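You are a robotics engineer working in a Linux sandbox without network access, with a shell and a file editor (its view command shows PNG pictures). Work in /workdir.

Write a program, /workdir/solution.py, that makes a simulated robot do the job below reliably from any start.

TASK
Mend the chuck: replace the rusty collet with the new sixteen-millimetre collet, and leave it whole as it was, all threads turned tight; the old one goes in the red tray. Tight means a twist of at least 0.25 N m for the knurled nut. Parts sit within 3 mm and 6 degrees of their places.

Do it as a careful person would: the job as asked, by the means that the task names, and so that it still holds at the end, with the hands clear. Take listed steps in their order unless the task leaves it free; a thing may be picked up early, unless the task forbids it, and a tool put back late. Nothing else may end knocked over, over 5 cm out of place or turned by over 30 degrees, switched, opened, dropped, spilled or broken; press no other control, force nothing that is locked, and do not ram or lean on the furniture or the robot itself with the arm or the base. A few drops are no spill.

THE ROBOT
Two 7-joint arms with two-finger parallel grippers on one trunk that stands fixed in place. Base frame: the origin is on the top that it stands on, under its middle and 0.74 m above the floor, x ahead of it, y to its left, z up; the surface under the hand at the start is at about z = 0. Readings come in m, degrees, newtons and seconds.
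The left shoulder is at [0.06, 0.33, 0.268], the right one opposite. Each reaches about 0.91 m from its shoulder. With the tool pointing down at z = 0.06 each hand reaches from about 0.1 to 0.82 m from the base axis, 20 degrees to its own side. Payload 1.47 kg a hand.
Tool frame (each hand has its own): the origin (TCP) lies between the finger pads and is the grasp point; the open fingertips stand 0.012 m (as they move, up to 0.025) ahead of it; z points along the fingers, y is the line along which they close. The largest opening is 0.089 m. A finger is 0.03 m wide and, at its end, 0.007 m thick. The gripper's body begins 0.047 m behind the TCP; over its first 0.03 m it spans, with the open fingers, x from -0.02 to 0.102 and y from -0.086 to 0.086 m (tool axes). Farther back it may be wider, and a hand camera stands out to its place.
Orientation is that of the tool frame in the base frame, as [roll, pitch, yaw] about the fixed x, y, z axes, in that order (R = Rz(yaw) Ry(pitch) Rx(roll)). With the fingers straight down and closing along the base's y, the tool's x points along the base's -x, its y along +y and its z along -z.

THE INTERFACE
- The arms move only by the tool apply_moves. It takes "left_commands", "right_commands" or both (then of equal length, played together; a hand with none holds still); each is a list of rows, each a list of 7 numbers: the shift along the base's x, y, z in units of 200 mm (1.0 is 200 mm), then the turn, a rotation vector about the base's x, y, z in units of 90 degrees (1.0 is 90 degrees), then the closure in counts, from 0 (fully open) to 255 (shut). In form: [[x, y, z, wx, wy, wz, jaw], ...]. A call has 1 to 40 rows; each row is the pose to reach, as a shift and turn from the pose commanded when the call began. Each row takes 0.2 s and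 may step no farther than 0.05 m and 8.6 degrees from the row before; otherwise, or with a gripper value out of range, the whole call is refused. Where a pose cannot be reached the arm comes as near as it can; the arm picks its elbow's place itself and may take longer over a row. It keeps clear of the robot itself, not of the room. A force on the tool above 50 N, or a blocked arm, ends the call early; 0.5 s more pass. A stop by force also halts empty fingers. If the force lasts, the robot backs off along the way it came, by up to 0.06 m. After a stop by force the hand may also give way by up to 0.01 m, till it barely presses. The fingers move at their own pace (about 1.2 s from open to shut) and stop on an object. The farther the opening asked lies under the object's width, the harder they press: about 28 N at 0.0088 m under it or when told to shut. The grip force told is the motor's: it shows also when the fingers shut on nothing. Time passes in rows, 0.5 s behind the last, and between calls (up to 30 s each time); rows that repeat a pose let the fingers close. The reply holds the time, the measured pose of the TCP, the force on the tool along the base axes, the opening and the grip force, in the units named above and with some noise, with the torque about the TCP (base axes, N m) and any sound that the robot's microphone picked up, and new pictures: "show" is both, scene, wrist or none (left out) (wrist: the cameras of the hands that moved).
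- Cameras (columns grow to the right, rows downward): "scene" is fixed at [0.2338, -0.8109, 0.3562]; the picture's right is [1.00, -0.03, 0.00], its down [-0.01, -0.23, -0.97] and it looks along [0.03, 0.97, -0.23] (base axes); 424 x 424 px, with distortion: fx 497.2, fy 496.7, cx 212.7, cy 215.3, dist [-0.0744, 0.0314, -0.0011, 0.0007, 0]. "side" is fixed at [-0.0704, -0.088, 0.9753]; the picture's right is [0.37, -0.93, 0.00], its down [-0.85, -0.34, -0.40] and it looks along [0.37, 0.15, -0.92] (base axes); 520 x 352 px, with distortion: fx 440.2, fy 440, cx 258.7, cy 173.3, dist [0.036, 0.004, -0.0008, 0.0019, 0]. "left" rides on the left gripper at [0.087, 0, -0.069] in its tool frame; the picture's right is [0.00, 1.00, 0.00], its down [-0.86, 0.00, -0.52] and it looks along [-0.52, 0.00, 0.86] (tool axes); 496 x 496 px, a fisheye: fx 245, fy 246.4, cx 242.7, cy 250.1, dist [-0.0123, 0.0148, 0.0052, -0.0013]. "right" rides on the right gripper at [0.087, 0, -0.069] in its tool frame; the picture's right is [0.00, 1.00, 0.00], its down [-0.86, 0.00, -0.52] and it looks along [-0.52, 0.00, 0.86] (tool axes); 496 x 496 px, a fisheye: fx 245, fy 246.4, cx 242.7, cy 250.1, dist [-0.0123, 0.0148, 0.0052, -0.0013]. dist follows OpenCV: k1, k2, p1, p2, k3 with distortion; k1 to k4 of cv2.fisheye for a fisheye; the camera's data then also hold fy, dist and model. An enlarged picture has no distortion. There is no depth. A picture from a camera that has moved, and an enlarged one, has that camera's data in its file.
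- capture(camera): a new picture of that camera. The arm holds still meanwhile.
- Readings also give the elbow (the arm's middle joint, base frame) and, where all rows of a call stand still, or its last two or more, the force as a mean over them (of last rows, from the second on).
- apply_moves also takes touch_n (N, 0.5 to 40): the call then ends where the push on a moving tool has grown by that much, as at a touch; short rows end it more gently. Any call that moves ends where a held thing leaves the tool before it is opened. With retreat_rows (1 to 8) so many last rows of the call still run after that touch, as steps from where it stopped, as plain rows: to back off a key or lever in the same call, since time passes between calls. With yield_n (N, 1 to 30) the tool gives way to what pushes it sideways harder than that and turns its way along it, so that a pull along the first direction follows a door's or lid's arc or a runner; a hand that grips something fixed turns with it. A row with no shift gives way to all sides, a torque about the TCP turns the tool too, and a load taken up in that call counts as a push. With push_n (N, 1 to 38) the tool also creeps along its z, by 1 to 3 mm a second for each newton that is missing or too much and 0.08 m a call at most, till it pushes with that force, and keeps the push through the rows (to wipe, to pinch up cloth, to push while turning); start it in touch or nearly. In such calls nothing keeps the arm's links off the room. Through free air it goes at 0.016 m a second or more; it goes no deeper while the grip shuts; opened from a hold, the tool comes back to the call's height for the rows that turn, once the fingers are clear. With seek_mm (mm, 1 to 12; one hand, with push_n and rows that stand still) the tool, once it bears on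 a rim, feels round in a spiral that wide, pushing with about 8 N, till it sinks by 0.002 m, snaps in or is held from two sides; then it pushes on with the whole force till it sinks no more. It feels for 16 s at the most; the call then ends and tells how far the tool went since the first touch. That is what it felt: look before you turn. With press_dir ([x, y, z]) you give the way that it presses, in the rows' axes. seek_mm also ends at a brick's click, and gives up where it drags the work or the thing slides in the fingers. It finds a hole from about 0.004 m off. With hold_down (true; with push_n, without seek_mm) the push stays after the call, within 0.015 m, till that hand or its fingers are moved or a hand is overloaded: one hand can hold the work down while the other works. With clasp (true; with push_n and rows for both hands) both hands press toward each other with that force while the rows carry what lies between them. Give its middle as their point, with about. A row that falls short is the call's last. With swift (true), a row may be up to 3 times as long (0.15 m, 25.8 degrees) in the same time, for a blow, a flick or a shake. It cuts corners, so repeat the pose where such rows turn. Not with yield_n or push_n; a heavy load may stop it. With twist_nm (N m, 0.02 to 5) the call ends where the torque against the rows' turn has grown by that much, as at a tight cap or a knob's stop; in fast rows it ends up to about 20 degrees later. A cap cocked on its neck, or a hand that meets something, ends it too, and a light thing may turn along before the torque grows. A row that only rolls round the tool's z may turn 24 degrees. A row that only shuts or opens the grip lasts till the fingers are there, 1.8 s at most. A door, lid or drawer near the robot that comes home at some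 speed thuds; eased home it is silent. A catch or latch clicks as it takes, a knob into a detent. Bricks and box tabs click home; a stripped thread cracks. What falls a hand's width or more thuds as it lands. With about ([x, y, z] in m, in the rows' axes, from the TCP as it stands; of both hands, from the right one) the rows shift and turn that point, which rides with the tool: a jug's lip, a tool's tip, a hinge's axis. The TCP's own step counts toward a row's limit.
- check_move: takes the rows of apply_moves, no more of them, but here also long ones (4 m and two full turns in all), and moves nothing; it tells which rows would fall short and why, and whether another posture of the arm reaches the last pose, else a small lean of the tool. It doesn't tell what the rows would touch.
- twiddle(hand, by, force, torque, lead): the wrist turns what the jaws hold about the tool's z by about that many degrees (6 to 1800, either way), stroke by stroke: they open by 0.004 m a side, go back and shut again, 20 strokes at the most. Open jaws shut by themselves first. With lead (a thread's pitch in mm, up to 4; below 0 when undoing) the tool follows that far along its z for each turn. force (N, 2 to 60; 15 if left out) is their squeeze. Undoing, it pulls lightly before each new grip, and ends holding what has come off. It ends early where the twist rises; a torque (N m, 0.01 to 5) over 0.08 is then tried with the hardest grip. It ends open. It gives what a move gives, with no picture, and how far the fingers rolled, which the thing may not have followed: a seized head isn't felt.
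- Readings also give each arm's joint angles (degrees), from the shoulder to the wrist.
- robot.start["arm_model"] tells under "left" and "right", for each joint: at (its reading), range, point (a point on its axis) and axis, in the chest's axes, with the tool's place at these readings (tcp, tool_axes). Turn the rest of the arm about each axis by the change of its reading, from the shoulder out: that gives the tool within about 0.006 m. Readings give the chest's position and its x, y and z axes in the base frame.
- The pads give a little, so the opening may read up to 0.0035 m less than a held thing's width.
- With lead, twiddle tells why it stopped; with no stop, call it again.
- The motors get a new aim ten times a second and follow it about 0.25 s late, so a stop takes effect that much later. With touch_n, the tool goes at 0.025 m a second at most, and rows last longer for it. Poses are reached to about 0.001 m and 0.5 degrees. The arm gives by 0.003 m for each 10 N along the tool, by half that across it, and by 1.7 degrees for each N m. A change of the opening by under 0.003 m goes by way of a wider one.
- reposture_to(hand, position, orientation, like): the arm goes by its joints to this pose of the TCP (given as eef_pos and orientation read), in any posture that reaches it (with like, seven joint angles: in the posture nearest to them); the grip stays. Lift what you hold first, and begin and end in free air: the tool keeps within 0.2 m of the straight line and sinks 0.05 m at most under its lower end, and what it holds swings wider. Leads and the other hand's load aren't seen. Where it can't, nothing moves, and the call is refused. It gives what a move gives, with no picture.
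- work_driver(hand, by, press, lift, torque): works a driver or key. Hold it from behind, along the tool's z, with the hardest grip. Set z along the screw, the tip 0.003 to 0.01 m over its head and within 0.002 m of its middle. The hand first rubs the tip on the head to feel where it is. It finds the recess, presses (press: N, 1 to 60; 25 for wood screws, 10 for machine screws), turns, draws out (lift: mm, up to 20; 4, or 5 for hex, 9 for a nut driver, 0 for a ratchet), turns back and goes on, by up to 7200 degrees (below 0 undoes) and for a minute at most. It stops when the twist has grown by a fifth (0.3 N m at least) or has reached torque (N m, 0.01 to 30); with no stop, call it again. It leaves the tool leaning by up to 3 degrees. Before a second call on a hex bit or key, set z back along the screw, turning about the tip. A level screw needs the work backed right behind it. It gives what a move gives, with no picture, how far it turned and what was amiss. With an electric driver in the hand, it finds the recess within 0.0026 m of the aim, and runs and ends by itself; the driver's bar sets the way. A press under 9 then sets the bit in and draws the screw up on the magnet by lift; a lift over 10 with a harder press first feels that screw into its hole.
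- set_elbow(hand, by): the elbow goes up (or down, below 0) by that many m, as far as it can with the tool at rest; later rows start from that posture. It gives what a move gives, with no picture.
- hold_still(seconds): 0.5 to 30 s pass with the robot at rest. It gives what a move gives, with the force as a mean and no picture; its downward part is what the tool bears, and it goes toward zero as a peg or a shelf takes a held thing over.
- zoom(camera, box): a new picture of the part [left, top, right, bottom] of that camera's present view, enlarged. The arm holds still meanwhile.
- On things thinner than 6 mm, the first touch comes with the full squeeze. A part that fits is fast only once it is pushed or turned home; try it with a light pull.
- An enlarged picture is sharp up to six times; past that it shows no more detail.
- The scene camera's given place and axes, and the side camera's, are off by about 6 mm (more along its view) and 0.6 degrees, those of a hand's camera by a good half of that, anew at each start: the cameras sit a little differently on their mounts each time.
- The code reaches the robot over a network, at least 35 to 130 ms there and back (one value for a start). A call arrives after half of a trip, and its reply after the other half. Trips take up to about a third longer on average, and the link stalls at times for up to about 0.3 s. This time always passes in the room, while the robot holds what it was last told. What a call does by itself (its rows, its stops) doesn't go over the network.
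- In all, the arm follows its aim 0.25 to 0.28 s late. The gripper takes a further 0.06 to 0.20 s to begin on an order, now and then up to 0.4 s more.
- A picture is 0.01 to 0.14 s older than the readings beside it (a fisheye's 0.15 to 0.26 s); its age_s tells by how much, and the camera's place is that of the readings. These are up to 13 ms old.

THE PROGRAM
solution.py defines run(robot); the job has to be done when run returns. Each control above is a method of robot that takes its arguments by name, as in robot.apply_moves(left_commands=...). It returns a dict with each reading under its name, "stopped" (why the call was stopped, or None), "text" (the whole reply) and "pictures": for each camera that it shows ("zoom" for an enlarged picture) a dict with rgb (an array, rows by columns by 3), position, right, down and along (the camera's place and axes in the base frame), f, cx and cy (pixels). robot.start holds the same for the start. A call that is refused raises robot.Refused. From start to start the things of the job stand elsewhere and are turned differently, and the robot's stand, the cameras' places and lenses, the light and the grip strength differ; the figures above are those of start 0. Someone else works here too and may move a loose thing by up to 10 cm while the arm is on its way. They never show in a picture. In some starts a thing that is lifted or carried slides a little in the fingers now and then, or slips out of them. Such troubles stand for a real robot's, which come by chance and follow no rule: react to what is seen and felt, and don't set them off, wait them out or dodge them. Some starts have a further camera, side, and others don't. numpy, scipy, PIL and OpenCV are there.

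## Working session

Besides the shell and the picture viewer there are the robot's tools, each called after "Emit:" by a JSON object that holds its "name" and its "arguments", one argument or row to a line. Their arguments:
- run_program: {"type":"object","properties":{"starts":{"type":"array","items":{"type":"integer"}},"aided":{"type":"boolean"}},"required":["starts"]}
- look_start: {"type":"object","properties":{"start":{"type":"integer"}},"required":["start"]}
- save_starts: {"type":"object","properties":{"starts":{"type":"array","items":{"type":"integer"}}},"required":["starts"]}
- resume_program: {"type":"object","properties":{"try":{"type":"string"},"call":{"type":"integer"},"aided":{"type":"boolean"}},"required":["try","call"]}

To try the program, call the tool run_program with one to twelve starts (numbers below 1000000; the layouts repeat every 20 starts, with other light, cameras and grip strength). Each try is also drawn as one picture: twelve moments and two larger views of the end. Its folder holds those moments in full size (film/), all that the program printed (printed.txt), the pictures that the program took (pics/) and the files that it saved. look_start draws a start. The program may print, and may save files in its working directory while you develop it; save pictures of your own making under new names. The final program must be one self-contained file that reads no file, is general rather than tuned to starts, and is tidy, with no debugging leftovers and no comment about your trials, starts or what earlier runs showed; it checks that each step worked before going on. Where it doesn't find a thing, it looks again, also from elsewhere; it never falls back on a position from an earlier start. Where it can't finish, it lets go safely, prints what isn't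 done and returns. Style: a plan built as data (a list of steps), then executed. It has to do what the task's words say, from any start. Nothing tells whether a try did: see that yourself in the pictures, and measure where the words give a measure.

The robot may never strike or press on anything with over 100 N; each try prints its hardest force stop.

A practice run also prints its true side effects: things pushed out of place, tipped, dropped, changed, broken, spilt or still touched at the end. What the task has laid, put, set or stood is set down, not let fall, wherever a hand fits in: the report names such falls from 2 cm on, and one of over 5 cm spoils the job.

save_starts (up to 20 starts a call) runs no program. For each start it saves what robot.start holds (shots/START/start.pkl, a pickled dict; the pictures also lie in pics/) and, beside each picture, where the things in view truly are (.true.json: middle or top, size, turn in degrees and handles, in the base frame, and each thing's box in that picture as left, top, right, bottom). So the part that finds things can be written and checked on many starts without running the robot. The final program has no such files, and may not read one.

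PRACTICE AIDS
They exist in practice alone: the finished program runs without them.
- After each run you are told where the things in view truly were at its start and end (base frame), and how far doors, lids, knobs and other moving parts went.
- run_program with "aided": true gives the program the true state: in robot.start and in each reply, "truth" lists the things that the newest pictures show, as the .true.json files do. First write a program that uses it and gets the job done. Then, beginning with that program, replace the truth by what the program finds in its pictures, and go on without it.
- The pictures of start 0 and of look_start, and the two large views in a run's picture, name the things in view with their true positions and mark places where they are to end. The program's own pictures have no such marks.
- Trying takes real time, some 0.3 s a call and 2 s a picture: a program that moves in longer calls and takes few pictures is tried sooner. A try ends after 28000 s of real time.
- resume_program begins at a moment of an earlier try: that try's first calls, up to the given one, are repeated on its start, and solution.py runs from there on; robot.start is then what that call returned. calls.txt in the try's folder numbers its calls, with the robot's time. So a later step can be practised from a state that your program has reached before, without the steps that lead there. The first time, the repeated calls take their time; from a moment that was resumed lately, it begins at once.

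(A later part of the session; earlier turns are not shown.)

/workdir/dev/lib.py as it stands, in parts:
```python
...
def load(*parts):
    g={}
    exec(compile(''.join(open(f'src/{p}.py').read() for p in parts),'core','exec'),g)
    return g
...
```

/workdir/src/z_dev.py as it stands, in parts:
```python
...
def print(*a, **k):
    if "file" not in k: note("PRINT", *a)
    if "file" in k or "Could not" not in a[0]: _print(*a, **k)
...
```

View /workdir/runs/066_start167/film.png

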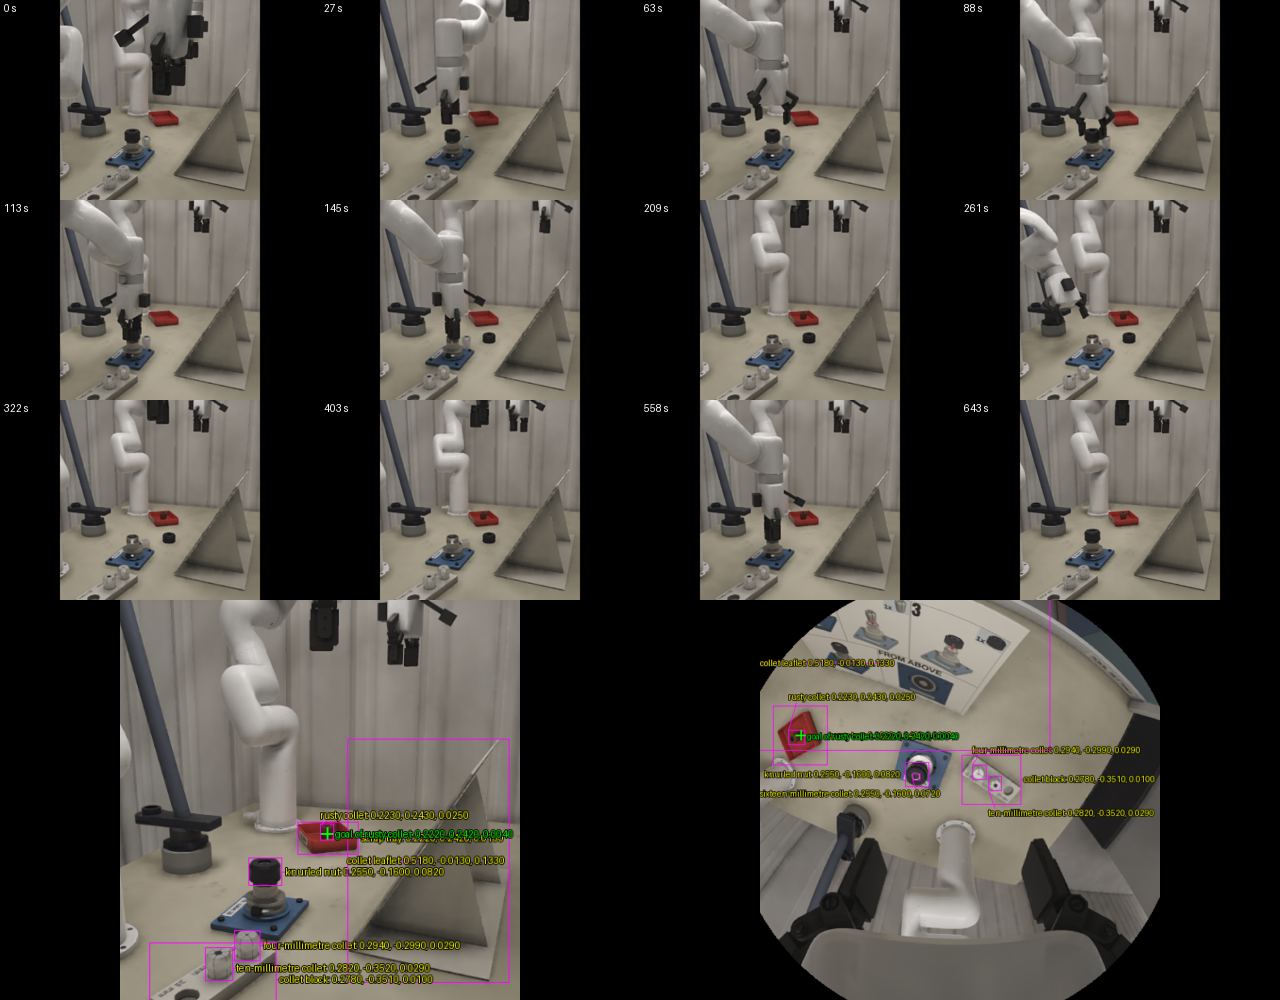

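View /workdir/runs/066_start168/film.png

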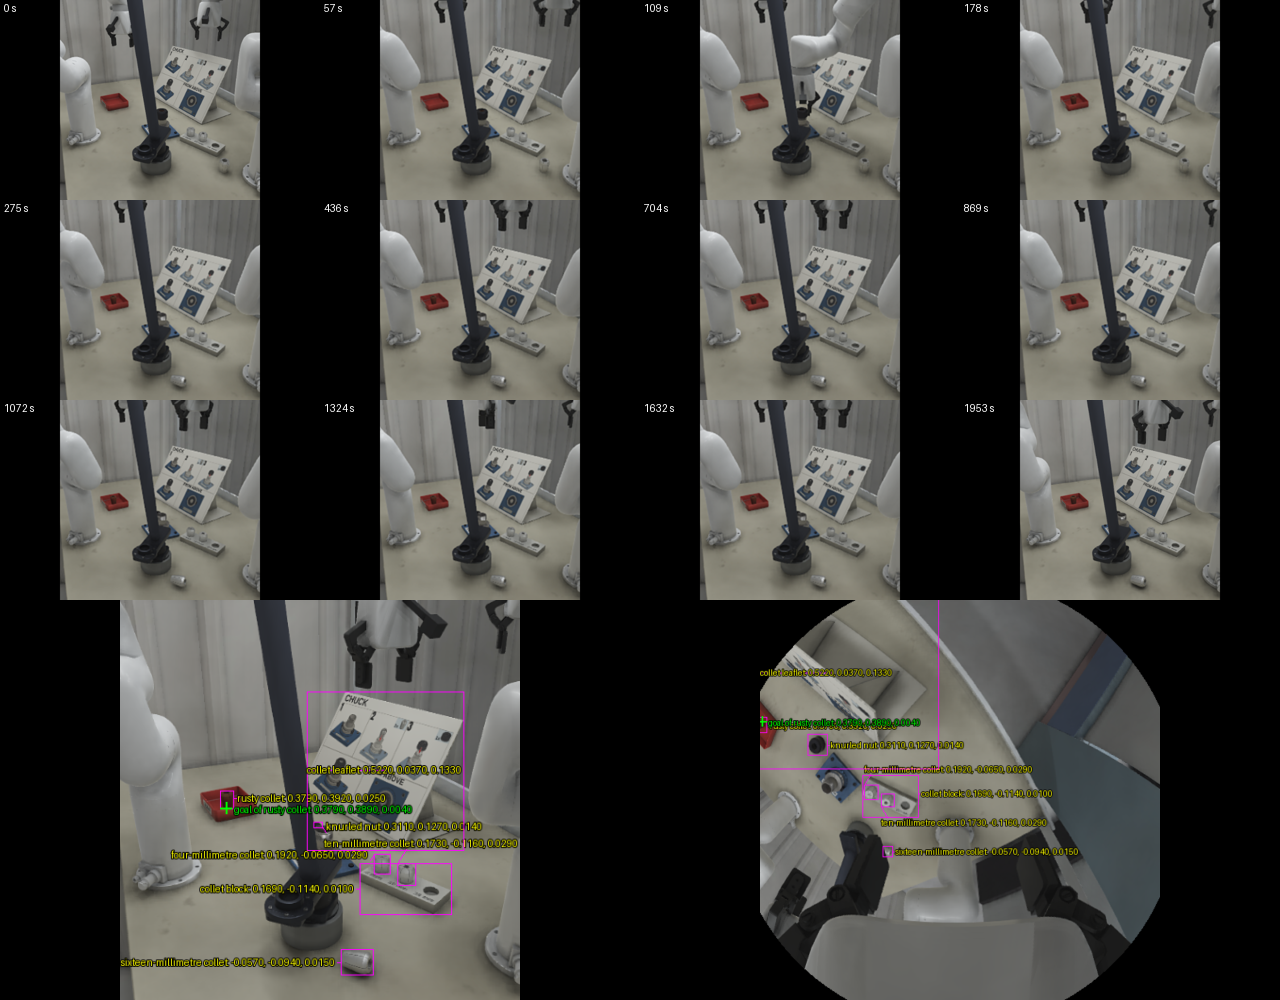

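```bash
cd /workdir && python3 - <<'E'
import json,glob,os
calls={int(l.split()[0]):l.split() for l in open('runs/066_start167/calls.txt')}
for f in sorted(glob.glob('runs/066_start167/pics/*.json')):
    n=int(os.path.basename(f)[:3])
    if n<110: continue
    d=json.load(open(f))
    import numpy as np
    p=np.array(d['position']);a=np.array(d['along'])
    t=p+a*(0.018-p[2])/a[2]
    print(os.path.basename(f),calls.get(n,['',''])[1],p.round(3),'->',t.round(3)[:2] if 'zoom' in f else '')
E
cat src/z_dev.py | head -120; cat build.sh final.sh; cat /tmp/extra.py
```

```text
118_left.json 209.1 [0.464 0.223 0.49 ] -> 
119_zoom.json 209.4 [0.464 0.223 0.49 ] -> [0.187 0.295]
122_left.json 211.9 [0.465 0.22  0.488] -> 
123_zoom.json 212.9 [0.465 0.22  0.488] -> [0.19  0.294]
127_zoom.json 215.9 [ 0.332 -0.105  0.166] -> [ 0.259 -0.057]
141_zoom.json 228.0 [ 0.292 -0.242  0.215] -> [ 0.246 -0.13 ]
146_right.json 231.5 [ 0.42  -0.122  0.487] -> 
147_zoom.json 232.2 [ 0.421 -0.122  0.487] -> [ 0.174 -0.266]
148_zoom.json 232.9 [ 0.421 -0.122  0.487] -> [ 0.174 -0.266]
149_zoom.json 235.0 [ 0.421 -0.122  0.487] -> [ 0.174 -0.266]
150_zoom.json 236.6 [ 0.421 -0.122  0.487] -> [ 0.174 -0.266]
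151_zoom.json 239.0 [ 0.421 -0.122  0.487] -> [ 0.174 -0.265]
152_zoom.json 239.1 [ 0.421 -0.122  0.487] -> [ 0.174 -0.266]
153_zoom.json 239.3 [ 0.421 -0.122  0.487] -> [ 0.174 -0.266]
154_zoom.json 240.1 [ 0.421 -0.122  0.487] -> [ 0.174 -0.266]
155_zoom.json 240.8 [ 0.421 -0.122  0.487] -> [ 0.174 -0.265]
160_left.json 247.6 [0.464 0.221 0.489] -> 
161_zoom.json 248.4 [0.464 0.221 0.489] -> [0.188 0.295]
162_zoom.json 249.3 [0.464 0.221 0.489] -> [0.188 0.295]
163_zoom.json 253.1 [0.464 0.221 0.489] -> [0.188 0.295]
164_zoom.json 257.1 [0.464 0.221 0.489] -> [0.188 0.295]
165_zoom.json 257.2 [0.464 0.221 0.489] -> [0.188 0.295]
166_zoom.json 257.9 [0.464 0.221 0.489] -> [0.188 0.295]
167_zoom.json 260.0 [0.464 0.221 0.489] -> [0.188 0.295]
168_zoom.json 261.4 [0.464 0.221 0.489] -> [0.188 0.295]
169_zoom.json 262.6 [0.464 0.221 0.489] -> [0.188 0.295]
172_right.json 269.1 [ 0.479 -0.33   0.485] -> 
173_zoom.json 272.3 [ 0.479 -0.329  0.485] -> [ 0.193 -0.33 ]
174_zoom.json 272.4 [ 0.479 -0.329  0.485] -> [ 0.193 -0.33 ]
175_zoom.json 272.8 [ 0.479 -0.329  0.485] -> [ 0.193 -0.33 ]
176_zoom.json 273.8 [ 0.479 -0.329  0.485] -> [ 0.193 -0.33 ]
177_zoom.json 274.6 [ 0.479 -0.329  0.485] -> [ 0.193 -0.33 ]
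182_left.json 278.8 [ 0.301 -0.009  0.489] -> 
183_zoom.json 279.5 [ 0.301 -0.009  0.489] -> [0.139 0.222]
184_zoom.json 280.3 [ 0.301 -0.009  0.489] -> [0.139 0.222]
185_zoom.json 281.1 [ 0.301 -0.009  0.489] -> [0.139 0.222]
186_zoom.json 283.8 [ 0.301 -0.009  0.489] -> [0.139 0.222]
190_right.json 286.5 [0.268 0.033 0.49 ] -> 
191_zoom.json 287.0 [0.268 0.032 0.49 ] -> [ 0.128 -0.215]
192_zoom.json 287.7 [0.268 0.033 0.49 ] -> [ 0.128 -0.215]
193_zoom.json 288.6 [0.268 0.033 0.49 ] -> [ 0.128 -0.215]
196_zoom.json 290.1 [ 0.083 -0.091  0.087] -> [ 0.227 -0.155]
197_zoom.json 290.4 [ 0.083 -0.091  0.087] -> [ 0.227 -0.155]
204_zoom.json 296.1 [ 0.322 -0.102  0.215] -> [ 0.231 -0.182]
206_right.json 297.7 [ 0.42  -0.123  0.489] -> 
207_zoom.json 298.5 [ 0.42  -0.123  0.489] -> [ 0.174 -0.267]
208_zoom.json 300.3 [ 0.42  -0.123  0.489] -> [ 0.174 -0.267]
209_zoom.json 301.9 [ 0.42  -0.123  0.489] -> [ 0.174 -0.267]
210_zoom.json 304.4 [ 0.42  -0.123  0.489] -> [ 0.174 -0.267]
212_zoom.json 304.7 [ 0.42  -0.123  0.489] -> [ 0.174 -0.267]
213_zoom.json 305.4 [ 0.42  -0.123  0.489] -> [ 0.174 -0.267]
214_zoom.json 306.0 [ 0.42  -0.123  0.489] -> [ 0.174 -0.267]
215_zoom.json 306.6 [ 0.42  -0.123  0.489] -> [ 0.174 -0.267]
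216_zoom.json 307.3 [ 0.42  -0.123  0.489] -> [ 0.174 -0.267]
217_zoom.json 308.1 [ 0.42  -0.123  0.489] -> [ 0.174 -0.267]
218_zoom.json 311.0 [ 0.42  -0.123  0.489] -> [ 0.174 -0.267]
222_left.json 314.9 [0.464 0.222 0.489] -> 
223_zoom.json 315.6 [0.464 0.222 0.489] -> [0.188 0.294]
224_zoom.json 316.4 [0.464 0.222 0.489] -> [0.188 0.294]
225_zoom.json 317.4 [0.464 0.222 0.489] -> [0.188 0.294]
226_zoom.json 318.8 [0.464 0.222 0.489] -> [0.188 0.294]
227_zoom.json 321.7 [0.464 0.222 0.489] -> [0.188 0.294]
228_zoom.json 322.6 [0.464 0.222 0.489] -> [0.188 0.294]
229_zoom.json 324.2 [0.464 0.222 0.489] -> [0.188 0.294]
231_zoom.json 324.5 [0.464 0.222 0.489] -> [0.188 0.294]
232_zoom.json 324.9 [0.464 0.222 0.489] -> [0.188 0.294]
235_right.json 327.3 [ 0.476 -0.331  0.488] -> 
236_zoom.json 328.9 [ 0.476 -0.331  0.487] -> [ 0.194 -0.33 ]
237_zoom.json 330.7 [ 0.476 -0.331  0.488] -> [ 0.194 -0.33 ]
238_zoom.json 330.8 [ 0.476 -0.331  0.488] -> [ 0.194 -0.33 ]
239_zoom.json 331.1 [ 0.476 -0.331  0.488] -> [ 0.194 -0.33 ]
240_zoom.json 331.9 [ 0.476 -0.331  0.488] -> [ 0.194 -0.33 ]
241_zoom.json 337.2 [ 0.476 -0.331  0.488] -> [ 0.194 -0.33 ]
245_left.json 344.5 [ 0.301 -0.012  0.489] -> 
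246_zoom.json 347.3 [ 0.301 -0.012  0.489] -> [0.137 0.22 ]
247_zoom.json 347.4 [ 0.301 -0.012  0.489] -> [0.137 0.22 ]
249_zoom.json 348.7 [ 0.301 -0.012  0.489] -> [0.137 0.22 ]
250_zoom.json 349.4 [ 0.301 -0.012  0.489] -> [0.137 0.22 ]
251_zoom.json 350.6 [ 0.301 -0.012  0.489] -> [0.137 0.22 ]
252_zoom.json 350.9 [ 0.301 -0.012  0.489] -> [0.137 0.22 ]
255_right.json 352.5 [0.27  0.032 0.485] -> 
256_zoom.json 353.4 [0.27  0.032 0.485] -> [ 0.13  -0.216]
257_zoom.json 354.1 [0.27  0.032 0.485] -> [ 0.13  -0.216]
258_zoom.json 356.5 [0.27  0.032 0.485] -> [ 0.13  -0.216]
259_zoom.json 356.6 [0.27  0.032 0.485] -> [ 0.13  -0.216]
260_zoom.json 356.9 [0.27  0.032 0.485] -> [ 0.13  -0.216]
266_left.json 361.9 [0.48  0.33  0.488] -> 
267_zoom.json 362.6 [0.48  0.33  0.488] -> [0.195 0.329]
268_zoom.json 364.6 [0.48  0.33  0.488] -> [0.195 0.329]
269_zoom.json 367.0 [0.48  0.33  0.488] -> [0.195 0.329]
270_zoom.json 367.1 [0.48  0.33  0.488] -> [0.195 0.329]
274_right.json 381.8 [ 0.473 -0.387  0.489] -> 
275_zoom.json 384.6 [ 0.473 -0.387  0.489] -> [ 0.193 -0.347]
276_zoom.json 384.6 [ 0.473 -0.387  0.489] -> [ 0.193 -0.347]
284_left.json 394.1 [0.464 0.222 0.489] -> 
285_zoom.json 394.9 [0.464 0.222 0.489] -> [0.188 0.294]
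286_zoom.json 395.3 [0.464 0.222 0.489] -> [0.188 0.294]
287_zoom.json 395.6 [0.464 0.222 0.489] -> [0.188 0.294]
288_zoom.json 395.9 [0.464 0.222 0.489] -> [0.188 0.294]
289_zoom.json 396.3 [0.464 0.222 0.489] -> [0.188 0.294]
290_zoom.json 396.7 [0.464 0.222 0.489] -> [0.188 0.294]
291_zoom.json 397.3 [0.464 0.222 0.489] -> [0.188 0.294]
292_zoom.json 399.7 [0.464 0.222 0.489] -> [0.188 0.294]
293_zoom.json 399.8 [0.464 0.222 0.489] -> [0.188 0.294]
294_zoom.json 400.1 [0.464 0.222 0.489] -> [0.188 0.294]
296_right.json 401.8 [ 0.42 -0.12  0.49] -> 
297_zoom.json 402.7 [ 0.42 -0.12  0.49] -> [ 0.175 -0.266]
298_zoom.json 403.6 [ 0.42 -0.12  0.49] -> [ 0.175 -0.266]
299_zoom.json 404.0 [ 0.42 -0.12  0.49] -> [ 0.175 -0.266]
300_zoom.json 404.8 [ 0.42 -0.12  0.49] -> [ 0.175 -0.266]
302_zoom.json 406.5 [ 0.42 -0.12  0.49] -> [ 0.175 -0.266]
303_zoom.json 408.9 [ 0.42 -0.12  0.49] -> [ 0.175 -0.266]
304_zoom.json 409.9 [ 0.42 -0.12  0.49] -> [ 0.175 -0.266]
305_zoom.json 412.3 [ 0.42 -0.12  0.49] -> [ 0.175 -0.266]
308_left.json 413.4 [ 0.301 -0.013  0.49 ] -> 
309_zoom.json 414.2 [ 0.301 -0.013  0.49 ] -> [0.138 0.221]
311_zoom.json 416.1 [ 0.232 -0.102  0.173] -> [ 0.265 -0.068]
315_zoom.json 420.9 [0.286 0.001 0.15 ] -> [ 0.259 -0.076]
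316_zoom.json 421.6 [0.286 0.001 0.15 ] -> [ 0.259 -0.076]
320_left.json 426.6 [0.462 0.224 0.491] -> 
321_zoom.json 428.2 [0.462 0.224 0.491] -> [0.188 0.298]
322_zoom.json 428.3 [0.462 0.224 0.491] -> [0.188 0.298]
323_zoom.json 428.5 [0.462 0.224 0.491] -> [0.188 0.298]
324_zoom.json 429.2 [0.462 0.224 0.491] -> [0.188 0.298]
325_zoom.json 429.9 [0.462 0.224 0.491] -> [0.188 0.298]
326_zoom.json 430.3 [0.462 0.224 0.491] -> [0.188 0.298]
327_zoom.json 430.6 [0.462 0.224 0.491] -> [0.188 0.298]
328_zoom.json 432.8 [0.462 0.224 0.491] -> [0.188 0.298]
329_zoom.json 435.6 [0.462 0.224 0.491] -> [0.188 0.298]
330_zoom.json 435.7 [0.462 0.224 0.491] -> [0.188 0.298]
332_right.json 436.6 [ 0.421 -0.122  0.488] -> 
333_zoom.json 437.4 [ 0.421 -0.122  0.488] -> [ 0.173 -0.267]
334_zoom.json 438.0 [ 0.421 -0.122  0.488] -> [ 0.173 -0.267]
335_zoom.json 439.5 [ 0.421 -0.122  0.488] -> [ 0.173 -0.267]
336_zoom.json 442.4 [ 0.421 -0.122  0.488] -> [ 0.173 -0.267]
338_zoom.json 444.2 [ 0.421 -0.122  0.488] -> [ 0.173 -0.267]
339_zoom.json 444.5 [ 0.421 -0.122  0.488] -> [ 0.173 -0.267]
340_zoom.json 445.1 [ 0.421 -0.122  0.488] -> [ 0.173 -0.267]
341_zoom.json 445.8 [ 0.421 -0.122  0.488] -> [ 0.173 -0.267]
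342_zoom.json 446.1 [ 0.421 -0.122  0.488] -> [ 0.173 -0.267]
346_left.json 451.4 [ 0.301 -0.013  0.49 ] -> 
347_zoom.json 451.6 [ 0.301 -0.013  0.49 ] -> [0.135 0.219]
348_zoom.json 452.3 [ 0.301 -0.013  0.49 ] -> [0.135 0.219]
349_zoom.json 452.9 [ 0.301 -0.013  0.49 ] -> [0.135 0.219]
350_zoom.json 453.6 [ 0.301 -0.013  0.49 ] -> [0.135 0.219]
351_zoom.json 454.0 [ 0.301 -0.013  0.49 ] -> [0.135 0.219]
354_right.json 462.7 [ 0.477 -0.329  0.488] -> 
355_zoom.json 465.5 [ 0.477 -0.329  0.488] -> [ 0.19  -0.331]
356_zoom.json 466.5 [ 0.477 -0.329  0.488] -> [ 0.19  -0.331]
357_zoom.json 467.5 [ 0.477 -0.329  0.488] -> [ 0.19  -0.331]
358_zoom.json 468.9 [ 0.477 -0.329  0.488] -> [ 0.19  -0.331]
363_left.json 476.1 [0.479 0.33  0.49 ] -> 
364_zoom.json 478.1 [0.479 0.33  0.49 ] -> [0.195 0.329]
365_zoom.json 479.6 [0.479 0.33  0.49 ] -> [0.195 0.329]
366_zoom.json 480.8 [0.479 0.33  0.49 ] -> [0.195 0.329]
367_zoom.json 482.2 [0.479 0.33  0.49 ] -> [0.195 0.329]
368_zoom.json 484.2 [0.479 0.33  0.49 ] -> [0.195 0.329]
371_right.json 489.2 [0.268 0.031 0.486] -> 
372_zoom.json 492.2 [0.268 0.031 0.486] -> [ 0.123 -0.219]
373_zoom.json 493.2 [0.268 0.031 0.486] -> [ 0.123 -0.219]
374_zoom.json 494.6 [0.268 0.031 0.486] -> [ 0.123 -0.219]
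375_zoom.json 496.0 [0.268 0.031 0.486] -> [ 0.123 -0.219]
379_left.json 504.3 [0.472 0.401 0.488] -> 
380_zoom.json 506.4 [0.472 0.401 0.488] -> [0.192 0.354]
381_zoom.json 507.9 [0.472 0.401 0.488] -> [0.192 0.354]
382_zoom.json 509.1 [0.472 0.401 0.488] -> [0.191 0.354]
383_zoom.json 510.5 [0.472 0.401 0.488] -> [0.192 0.354]
384_zoom.json 512.3 [0.472 0.401 0.488] -> [0.191 0.354]
388_right.json 521.2 [ 0.473 -0.386  0.486] -> 
389_zoom.json 524.1 [ 0.473 -0.386  0.486] -> [ 0.193 -0.346]
390_zoom.json 524.1 [ 0.474 -0.386  0.486] -> [ 0.193 -0.346]
391_zoom.json 524.5 [ 0.474 -0.386  0.486] -> [ 0.193 -0.346]
392_zoom.json 528.4 [ 0.474 -0.386  0.486] -> [ 0.193 -0.346]
393_zoom.json 528.4 [ 0.474 -0.386  0.486] -> [ 0.193 -0.346]
395_zoom.json 532.7 [ 0.328 -0.007  0.151] -> [ 0.272 -0.065]
405_zoom.json 548.6 [0.256 0.055 0.163] -> [0.224 0.024]
413_zoom.json 560.4 [0.302 0.103 0.107] -> [0.221 0.021]
422_zoom.json 570.6 [ 0.263 -0.194  0.251] -> [ 0.234 -0.055]
431_zoom.json 589.5 [ 0.321 -0.104  0.217] -> [ 0.23  -0.182]
434_right.json 595.4 [ 0.421 -0.121  0.488] -> 
435_zoom.json 597.4 [ 0.421 -0.121  0.488] -> [ 0.176 -0.265]
437_zoom.json 601.6 [0.372 0.09  0.139] -> [0.328 0.032]
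446_zoom.json 624.5 [ 0.323 -0.103  0.206] -> [ 0.237 -0.178]
468_zoom.json  [ 0.199 -0.095  0.216] -> [ 0.278 -0.185]
507_zoom.json  [ 0.179 -0.12   0.216] -> [ 0.285 -0.175]


# ---- development only
import pickle, traceback
np.set_printoptions(suppress=True, precision=4, linewidth=200)
LOG = []; JOB = []; NAMES = {"nut": "knurled nut", "new collet": "sixteen-millimetre collet", "rusty collet": "rusty collet"}
def note(tag, *args):
    job = JOB[0]; truth = {t["name"]: t for t in job.link.reply.get("truth") or []}
    text = []
    for a in args:
        if isinstance(a, View): continue
        if isinstance(a, Place):
            text.append(f"{a.middle} ax {np.round(a.axis, 2)} s {a.score:.2f}")
            t = truth.get(NAMES.get(args[0])) if isinstance(args[0], str) else None
            if t and tag != "move": text.append(f"err {np.round((a.middle - t['centre']) * 1e3, 1)} tilt {t['tilt']}")
        elif isinstance(a, Pose): text.append(f"{a.point} h{a.heading:.0f} l{a.lean:.0f}")
        else: text.append(str(np.round(a, 4)) if isinstance(a, float) else str(a))
    with open("notes.txt", "a") as f: print(job.link.reply["time"], job.arm.side[0], tag, *text, file=f)
    views = [a for a in args if isinstance(a, View)]
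    if views and args[1].score > 0.3:
        LOG.append(dict(tag=tag, time=job.link.reply["time"], name=args[0], fit=tuple(args[1]), pic=views[0].picture, position=views[0].position,
                        truth=truth, tcp=job.arm.read("eef_pos"), axes=job.arm.axes(), white=job.eyes[job.arm].first and job.eyes[job.arm].first.white, extra=args[3:], chuck=job.bench.chuck))
        with open("log.pkl", "ab") as f: pickle.dump(LOG.pop(), f)
_init = Job.__init__
def _new(self, robot):
    _init(self, robot); JOB.append(self)
Job.__init__ = _new
_call = Link.call
def _logged(self, control, **kw):
    r = _call(self, control, **kw)
    if control in ("apply_moves", "reposture_to", "set_elbow"):
        side = "left" if "left_commands" in kw or kw.get("hand") == "left" else "right"
        with open("joints.txt", "a") as f: print(r["time"], side[0], control[:5], np.round(r[side + "_eef_pos"], 3), np.round(r[side + "_orientation"]), np.round(r[side + "_joint angles"]).astype(int), np.round(r[side + "_elbow"], 2), file=f)
    if control in ("apply_moves", "reposture_to") and r["stopped"] and "as much as was asked" not in r["stopped"]: note("STOP", r["stopped"])
    if control == "apply_moves":
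        extra = [l for l in r["text"].split("\n") if l and not l.startswith(("left_", "right_", "chest", "time")) and "stopped" not in l and "allow" not in l and "so far" not in l]
        if extra: note("TEXT", extra)
    return r
Link.call = _logged
_print = print
def print(*a, **k):
    if "file" not in k: note("PRINT", *a)
    if "file" in k or "Could not" not in a[0]: _print(*a, **k)
_run = run
def run(robot):
    try: _run(robot)
    except Exception:
        note("CRASH", traceback.format_exc()); _print("CRASH", traceback.format_exc()[-300:])

INJECT = 0.0
_follow = Arm.follow
_rng = []
def _slippery(self, poses, **options):
    job = JOB[0]
    if not _rng: _rng.append(np.random.default_rng(int(abs(job.right.chain.tcp.sum() + job.eyes[job.right].lens.position.sum()) * 1e7) + SEED)); _rng.append({})
    rng, count = _rng
    part = job.hold.part if job.hold and self is job.arm else None
    if part and len(poses) > 3 and count.get(part, 0) < LIMIT and rng.random() < INJECT:
        count[part] = count.get(part, 0) + 1
        k = rng.integers(1, len(poses) - 1)
        _follow(self, poses[:k])
        here = self.pose()
        there = here._replace(lean=np.clip(here.lean + rng.uniform(-25, 25), -60, 30))
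        if here.point[2] > 0.085 and self.reaches([there])[0] and self.elbows([there])[0][1] < 0.42: _follow(self, self.between(here, there, 0.02))
        self.opening = self.gap() + 0.012
        step = poses[k].point - poses[k - 1].point
        self.play([(step * 0.6, np.zeros(3)), (step * 1.2, np.zeros(3))])
        self.set_fingers(0.0)
        note("INJECTED drop", part.name, here)
        return "the held thing left the tool"
    return _follow(self, poses, **options)
Arm.follow = _slippery
SEED, LIMIT = 0, 1
_find_new = Job.find_new_collet
def _dump(job):
    _find_new(job); b = job.bench; b.mind_clutter(b.chuck)
    im = np.dstack([b.fixtures * 255, b.fixtures * 255, np.where(b.clutter < 0, 255, b.fixtures * 120)]).astype("u1")
    for t in job.link.reply.get("truth") or []:
        p = np.array(t.get("centre") or t.get("top")); i, j = ((p - GRID[0, 0])[:2] / CELL).astype(int); cv2.circle(im, (int(j), int(i)), 2, (0, 200, 0), -1)
    cv2.imwrite("fixtures.png", im[::-1, ::-1])
PLAN = list(s._replace(act=_dump) if s.act is _find_new else s for s in PLAN)
WEDGE = ()
_carry = Job.carry
_wedged = {}
def _wedge(job, goals):
    part, arm, L = job.hold.part, job.arm, job.bench.leaflet
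    if part.name in WEDGE and part not in _wedged and L and goals()[0].middle[2] > 0.06:
        _wedged[part] = 1
        rng = np.random.default_rng(int(abs(job.link.reply["time"]) * 10) + SEED); d = L.yaw + 90
        arm.move(arm.pose().shifted(0.03 * UP), stride=0.02)
        for _ in range(300):
            p = L.point + rng.uniform(-0.108, -0.095) * unit(d) + rng.uniform(-0.17, 0.17) * unit(L.yaw) + rng.uniform(0.04, 0.055) * UP
            pose = job.hold.pose(Pose(p, d + rng.uniform(-25, 25), rng.uniform(-60, -30)), p)
            firm, soft = job.bench.clearance(arm, *arm.balls([pose], 0.07), NUT_TOP)
            if arm.reaches([pose, pose.backed()]).all() and firm[0] > -0.005 and p[1] < 0.15:
                job.take_over(arm, [p]); job.travel(pose.backed()); arm.feel(pose.point - arm.pose().point, 3)
                arm.set_fingers(arm.gap() + 0.016); note("INJECTED wedge", part.name, pose)
                raise Trouble("the held thing left the tool")
    return _carry(job, goals)
Job.carry = _wedge
FORCE = False
_next = Planner.next_move
_forced = {}
def _force(self, part, start, goals, arm):
    if FORCE and part.slits and lies(start) and part not in _forced:
        _forced[part] = 1; keep = self.failed; h = bearing(start.axis)
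        self.failed = 4 * ([Pose(start.middle + a * start.axis + PAD * UP, h, 0) for a in (0.012, 0.024)] + [Pose(start.middle + PAD * UP, h + 90, 0)])
        try: return _next(self, part, start, goals, arm)
        finally: self.failed = keep
    return _next(self, part, start, goals, arm)
Planner.next_move = _force
cd /workdir; cat src/a_head.py src/b_arm.py src/c_view.py src/d_find.py src/e_bench.py src/f_job.py src/z_dev.py > solution.py; echo "$1" >> solution.py; python3 -c "import solution"
cd /workdir; cat src/a_head.py src/b_arm.py src/c_view.py src/d_find.py src/e_bench.py src/f_job.py | grep -vE '^\s*note\(' > solution.py; python3 -c "import solution"
def _resume(robot):
    start = dict(robot.start); start["pictures"] = {s: robot.capture(camera=s)["pictures"][s] for s in ("left", "right")}
    class R:
        def __getattr__(self, n): return start if n == "start" else getattr(robot, n)
    job = Job(R()); b = job.bench
    for arm, s in ((job.right, [0.20905, 0.06018, 0.00576, -0.00161, -0.01165]), (job.left, [0.21001, 0.06017, 0.0017, 0.00156, -0.00555])):
        job.eyes[arm].chuck, job.eyes[arm].error = level(s), np.array(s[2:])
    b.chuck = job.eye.chuck
    b.tray = Placed(np.array([0.378, 0.389, 0.0]), -130); b.leaflet = Placed(np.array([0.522, 0.037, 0.0]), -125)
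    job.seen = {NUT: np.array([0.317, 0.123, 0.014]), OLD_COLLET: np.array([0.38, 0.394, 0.025]), NEW_COLLET: np.array([0.049, -0.209, 0.03])}
    b.remember(job.eyes[job.left].overview())
    job.find_new_collet()
    for step in PLAN[5:6]:
        _print(step.what, carry_out(job, step))
_run = _resume
PATIENCE = 600
```

```bash
cd /workdir && awk '$2>378 && $2<396' runs/066_start167/calls.txt; awk '$2>212 && $2<232' runs/066_start167/calls.txt;  awk '$2>412 && $2<428' runs/066_start167/calls.txt; python3 - <<'E'
from PIL import Image
fs=['146_right','160_left','182_left','190_right','309_zoom','311_zoom','315_zoom','316_zoom','395_zoom','196_zoom','183_zoom','246_zoom']
W=Image.new('RGB',(1600,1200))
for i,f in enumerate(fs):
    W.paste(Image.open(f'runs/066_start167/pics/{f}.png').convert('RGB').resize((400,400)),(400*(i%4),400*(i//4)))
W.save('/tmp/m167.png')
E
```

```text
274 381.8 s apply_moves
275 384.6 s apply_moves
276 384.6 s zoom
277 385.2 s zoom
278 387.0 s apply_moves
279 388.4 s apply_moves
280 392.2 s apply_moves
281 392.3 s capture
282 392.6 s zoom
283 393.4 s zoom
284 394.1 s zoom
285 394.9 s zoom
286 395.3 s zoom
287 395.6 s zoom
288 395.9 s zoom
123 212.9 s zoom
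124 213.6 s zoom
125 214.0 s zoom
126 215.0 s zoom
127 215.9 s zoom
128 218.7 s apply_moves
129 219.6 s set_elbow
130 221.0 s apply_moves
131 221.0 s capture
132 221.4 s zoom
133 222.2 s zoom
134 223.1 s zoom
135 223.5 s zoom
136 224.4 s zoom
137 224.7 s zoom
138 225.1 s zoom
139 225.4 s zoom
140 226.3 s zoom
141 228.0 s set_elbow
142 229.6 s apply_moves
143 229.7 s capture
144 229.9 s zoom
145 230.7 s zoom
146 231.5 s zoom
305 412.3 s apply_moves
306 412.4 s capture
307 412.6 s zoom
308 413.4 s zoom
309 414.2 s zoom
310 415.0 s zoom
311 416.1 s zoom
312 419.0 s apply_moves
313 420.6 s apply_moves
314 420.7 s capture
315 420.9 s zoom
316 421.6 s zoom
317 422.3 s zoom
318 423.2 s zoom
319 425.4 s apply_moves
320 426.6 s set_elbow
```

View /tmp/m167.png

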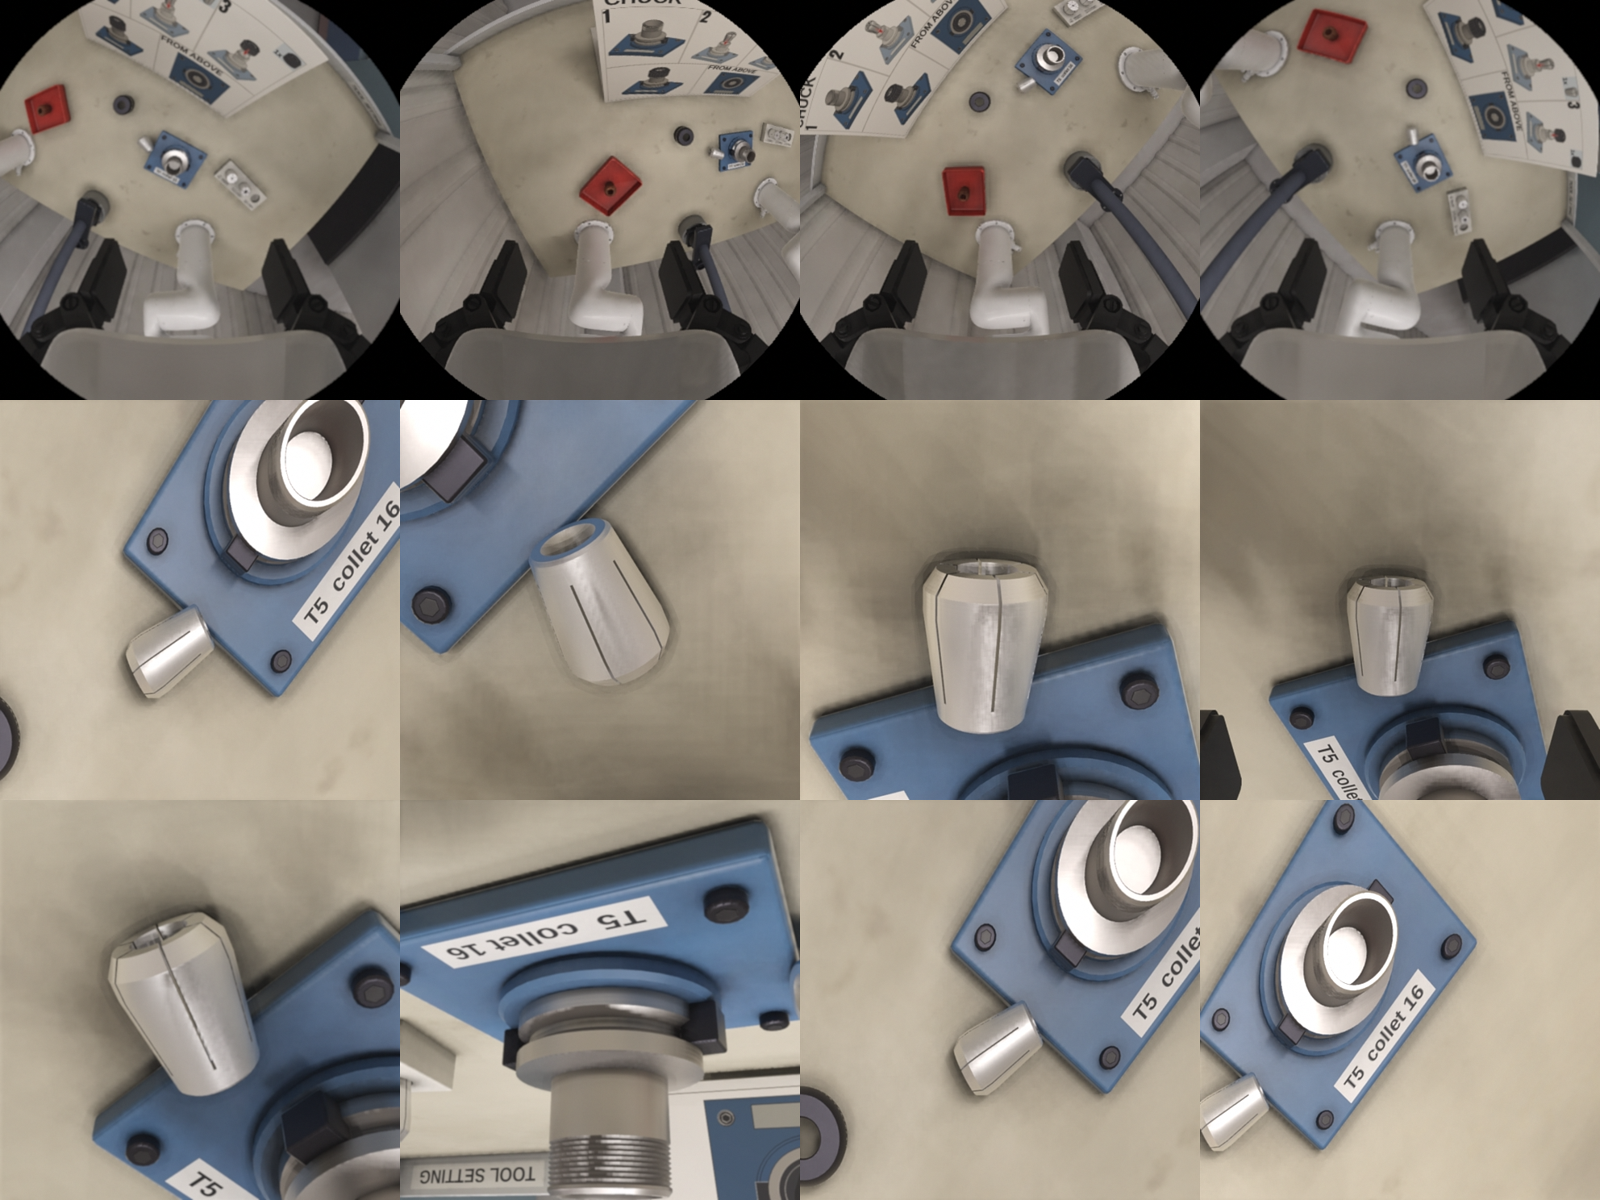

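```bash
cd /workdir && python3 - <<'E'
import json,glob,os,numpy as np
calls=[l.split() for l in open('runs/066_start167/calls.txt')]
pics=[f for f in sorted(glob.glob('runs/066_start167/pics/*.json')) if not os.path.basename(f).startswith('000')]
k=0
for c in calls:
    s=''
    if c[3] in('zoom','capture'):
        if k<len(pics): s=os.path.basename(pics[k])+' '+str(np.round(json.load(open(pics[k]))['position'],3))
        k+=1
    if 235<int(c[0])<283 or 95<int(c[0])<120: print(*c,s)
print(k,len(pics))
E
```

```text
96 174.5 s apply_moves 
97 174.5 s capture 122_left.json [0.465 0.22  0.488]
98 174.9 s zoom 123_zoom.json [0.465 0.22  0.488]
99 176.4 s set_elbow 
100 178.2 s apply_moves 
101 182.0 s apply_moves 
102 182.1 s zoom 127_zoom.json [ 0.332 -0.105  0.166]
103 183.4 s apply_moves 
104 186.4 s apply_moves 
105 187.4 s apply_moves 
106 188.4 s apply_moves 
107 189.8 s apply_moves 
108 191.2 s apply_moves 
109 193.4 s apply_moves 
110 196.2 s apply_moves 
111 197.4 s apply_moves 
112 198.8 s apply_moves 
113 200.4 s apply_moves 
114 200.5 s zoom 141_zoom.json [ 0.292 -0.242  0.215]
115 202.2 s set_elbow 
116 206.6 s apply_moves 
117 209.0 s apply_moves 
118 209.1 s capture 146_right.json [ 0.42  -0.122  0.487]
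119 209.4 s zoom 147_zoom.json [ 0.421 -0.122  0.487]
236 328.9 s apply_moves 
237 330.7 s apply_moves 
238 330.8 s capture 274_right.json [ 0.473 -0.387  0.489]
239 331.1 s zoom 275_zoom.json [ 0.473 -0.387  0.489]
240 331.9 s zoom 276_zoom.json [ 0.473 -0.387  0.489]
241 337.2 s apply_moves 
242 338.1 s set_elbow 
243 341.7 s apply_moves 
244 343.5 s apply_moves 
245 344.5 s set_elbow 
246 347.3 s apply_moves 
247 347.4 s capture 284_left.json [0.464 0.222 0.489]
248 347.7 s zoom 285_zoom.json [0.464 0.222 0.489]
249 348.7 s zoom 286_zoom.json [0.464 0.222 0.489]
250 349.4 s zoom 287_zoom.json [0.464 0.222 0.489]
251 350.6 s zoom 288_zoom.json [0.464 0.222 0.489]
252 350.9 s zoom 289_zoom.json [0.464 0.222 0.489]
253 351.8 s zoom 290_zoom.json [0.464 0.222 0.489]
254 352.2 s zoom 291_zoom.json [0.464 0.222 0.489]
255 352.5 s zoom 292_zoom.json [0.464 0.222 0.489]
256 353.4 s zoom 293_zoom.json [0.464 0.222 0.489]
257 354.1 s zoom 294_zoom.json [0.464 0.222 0.489]
258 356.5 s apply_moves 
259 356.6 s capture 296_right.json [ 0.42 -0.12  0.49]
260 356.9 s zoom 297_zoom.json [ 0.42 -0.12  0.49]
261 357.7 s zoom 298_zoom.json [ 0.42 -0.12  0.49]
262 358.6 s zoom 299_zoom.json [ 0.42 -0.12  0.49]
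263 359.7 s zoom 300_zoom.json [ 0.42 -0.12  0.49]
264 360.5 s zoom 302_zoom.json [ 0.42 -0.12  0.49]
265 361.2 s zoom 303_zoom.json [ 0.42 -0.12  0.49]
266 361.9 s zoom 304_zoom.json [ 0.42 -0.12  0.49]
267 362.6 s zoom 305_zoom.json [ 0.42 -0.12  0.49]
268 364.6 s apply_moves 
269 367.0 s apply_moves 
270 367.1 s capture 308_left.json [ 0.301 -0.013  0.49 ]
271 367.3 s zoom 309_zoom.json [ 0.301 -0.013  0.49 ]
272 373.8 s apply_moves 
273 373.9 s zoom 311_zoom.json [ 0.232 -0.102  0.173]
274 381.8 s apply_moves 
275 384.6 s apply_moves 
276 384.6 s zoom 315_zoom.json [0.286 0.001 0.15 ]
277 385.2 s zoom 316_zoom.json [0.286 0.001 0.15 ]
278 387.0 s apply_moves 
279 388.4 s apply_moves 
280 392.2 s apply_moves 
281 392.3 s capture 320_left.json [0.462 0.224 0.491]
282 392.6 s zoom 321_zoom.json [0.462 0.224 0.491]
203 203
```

```bash
cd /workdir && cat > solution.py <<'E'
def run(robot):
    print(robot.start["text"][:1200])
    for c in ("scene","side","left","right"):
        robot.capture(camera=c)
    raise SystemExit("probe only")
E
```

```text
(no output)
```

Emit:
{"name": "resume_program", "arguments": {
  "try": "066_start167",
  "call": 241
}}

```text
start 167: the program crashed; ended at 338 s after 4 calls; force stops 0; side effects: none; picture: runs/067_start167/film.png
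truly, at the start (base frame, m): sixteen-millimetre collet middle [0.26, -0.06, 0.021], turned 82.0 degrees; knurled nut middle [0.255, -0.16, 0.083], turned -90.0 degrees; rusty collet middle [0.255, -0.16, 0.072], turned -90.0 degrees; red tray top [0.222, 0.242, 0.004], turned -54.0 degrees; collet leaflet middle [0.518, -0.013, 0.133], turned -95.0 degrees; ten-millimetre collet middle [0.282, -0.352, 0.029], turned -86.0 degrees; four-millimetre collet middle [0.294, -0.299, 0.029], turned -103.0 degrees; collet block middle [0.278, -0.351, 0.01], turned -103.0 degrees; scrap tray middle [0.222, 0.242, 0.016], turned -54.0 degrees
truly, at the end (base frame, m): sixteen-millimetre collet middle [0.256, -0.076, 0.019], turned -32.0 degrees; knurled nut middle [0.32, 0.021, 0.014], turned 59.0 degrees; rusty collet middle [0.223, 0.243, 0.025], turned -136.0 degrees; red tray top [0.222, 0.242, 0.004], turned -54.0 degrees; four-millimetre collet middle [0.294, -0.299, 0.029], turned -103.0 degrees; ten-millimetre collet middle [0.282, -0.352, 0.029], turned -86.0 degrees; scrap tray middle [0.222, 0.242, 0.016], turned -54.0 degrees; collet leaflet middle [0.518, -0.013, 0.133], turned -95.0 degrees
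time: 337.2
left_eef_pos: [0.3854, 0.2723, 0.4197]
left_orientation: [-179.9, 0.1, -9.9]
left_ft_force: [-0.2, 0.7, -0.4]
left_mean force: [0.37, -0.13, -0.08]
left_moment: [0.02, -0.02, -0.02]
left_finger_gap: 0.0889
left_gripper_force: 0.1
left_joint angles: [31.6, -26.6, -14.8, 109.5, -6.7, 96.3, 7.7]
left_elbow: [-0.0051, 0.3875, 0.5552]
right_eef_pos: [0.4795, -0.3046, 0.4196]
right_orientation: [-179.9, 0.3, 3.0]
right_ft_force: [-0.6, 0.1, -0.1]
right_mean force: [0.3, 0.37, 0.48]
right_moment: [0.0, -0.01, 0.01]
right_finger_gap: 0.0889
right_gripper_force: 0.0
right_joint angles: [8.0, -8.4, -4.1, 94.4, -0.5, 94.3, 1.0]
right_elbow: [0.0664, -0.332, 0.5659]
right joints allow a turn about the tool's z of: [170.0, -180.0]
chest position: [-0.0, 0.0001, 0.2681]
chest axes: [[1.0, 0.0, 0.0], [0.0, 1.0, 0.0], [0.0, 0.0, 1.0]]
probe only
```

```bash
cd /workdir && cp old/final_066.py solution.py; ls runs | tail -2; ls runs/067*/pics | tail
```

```text
066_start171
067_start167
279_scene.json
279_scene.png
280_side.json
280_side.png
281_left.json
281_left.png
282_right.json
282_right.png
```

```bash
cd /workdir && cat > solution.py <<'E'
def run(robot):
    print(robot.start["text"][:1200])
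    for c in ("scene","side","left","right"):
        robot.capture(camera=c)
    raise SystemExit("probe only")
E
```

```text
(no output)
```

Emit:
{"name": "resume_program", "arguments": {
  "try": "066_start167",
  "call": 243
}}

```text
start 167: the program crashed; ended at 342 s after 4 calls; force stops 0; side effects: none; picture: runs/068_start167/film.png
truly, at the start (base frame, m): sixteen-millimetre collet middle [0.26, -0.06, 0.021], turned 82.0 degrees; knurled nut middle [0.255, -0.16, 0.083], turned -90.0 degrees; rusty collet middle [0.255, -0.16, 0.072], turned -90.0 degrees; red tray top [0.222, 0.242, 0.004], turned -54.0 degrees; collet leaflet middle [0.518, -0.013, 0.133], turned -95.0 degrees; ten-millimetre collet middle [0.282, -0.352, 0.029], turned -86.0 degrees; four-millimetre collet middle [0.294, -0.299, 0.029], turned -103.0 degrees; collet block middle [0.278, -0.351, 0.01], turned -103.0 degrees; scrap tray middle [0.222, 0.242, 0.016], turned -54.0 degrees
truly, at the end (base frame, m): sixteen-millimetre collet middle [0.256, -0.076, 0.019], turned -32.0 degrees; knurled nut middle [0.32, 0.021, 0.014], turned 59.0 degrees; rusty collet middle [0.223, 0.243, 0.025], turned -136.0 degrees; red tray top [0.222, 0.242, 0.004], turned -54.0 degrees; collet leaflet middle [0.518, -0.013, 0.133], turned -95.0 degrees; scrap tray middle [0.222, 0.242, 0.016], turned -54.0 degrees; four-millimetre collet middle [0.294, -0.299, 0.029], turned -103.0 degrees; ten-millimetre collet middle [0.282, -0.352, 0.029], turned -86.0 degrees
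time: 341.7
left_eef_pos: [0.3702, 0.1268, 0.2664]
left_orientation: [179.7, -30.9, -61.2]
left_ft_force: [-0.2, 0.7, -0.4]
left_moment: [0.04, -0.01, -0.01]
left_finger_gap: 0.0889
left_gripper_force: 0.1
left_joint angles: [49.8, -43.0, -22.7, 155.4, 1.2, 38.7, -32.8]
left_elbow: [-0.0327, 0.4676, 0.5164]
right_eef_pos: [0.4796, -0.3043, 0.4196]
right_orientation: [-179.9, 0.3, 2.9]
right_ft_force: [-0.5, -0.5, 0.0]
right_moment: [-0.02, 0.01, 0.0]
right_finger_gap: 0.0889
right_gripper_force: 0.0
right_joint angles: [8.0, -8.4, -4.1, 94.4, -0.5, 94.2, 1.1]
right_elbow: [0.0698, -0.3289, 0.5657]
left joints allow a turn about the tool's z of: [190.0, -250.0]
the left forearm leant on something, up to 23 N
chest position: [-0.0, 0.0001, 0.2681]
chest axes: [[1.0, 0.0, 0.0], [0.0, 1.0, 0.0], [0.0, 0.0, 1.0]]
stops so far: 1
stopped in row 11 (left hand): the arm was blocked (forearm on something outside); the commanded pose is now the measured one
probe only
```

```bash
cd /workdir && cp old/final_066.py solution.py; python3 - <<'E'
from PIL import Image
import glob
fs=sorted(glob.glob('runs/068*/pics/*.png'))[-4:]
W=Image.new('RGB',(1300,1100))
for i,f in enumerate(fs):
    im=Image.open(f).convert('RGB'); s=min(650/im.width,550/im.height)
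    W.paste(im.resize((int(im.width*s),int(im.height*s))),(650*(i%2),550*(i//2)))
W.save('/tmp/m167b.png')
E
```

```text
(no output)
```

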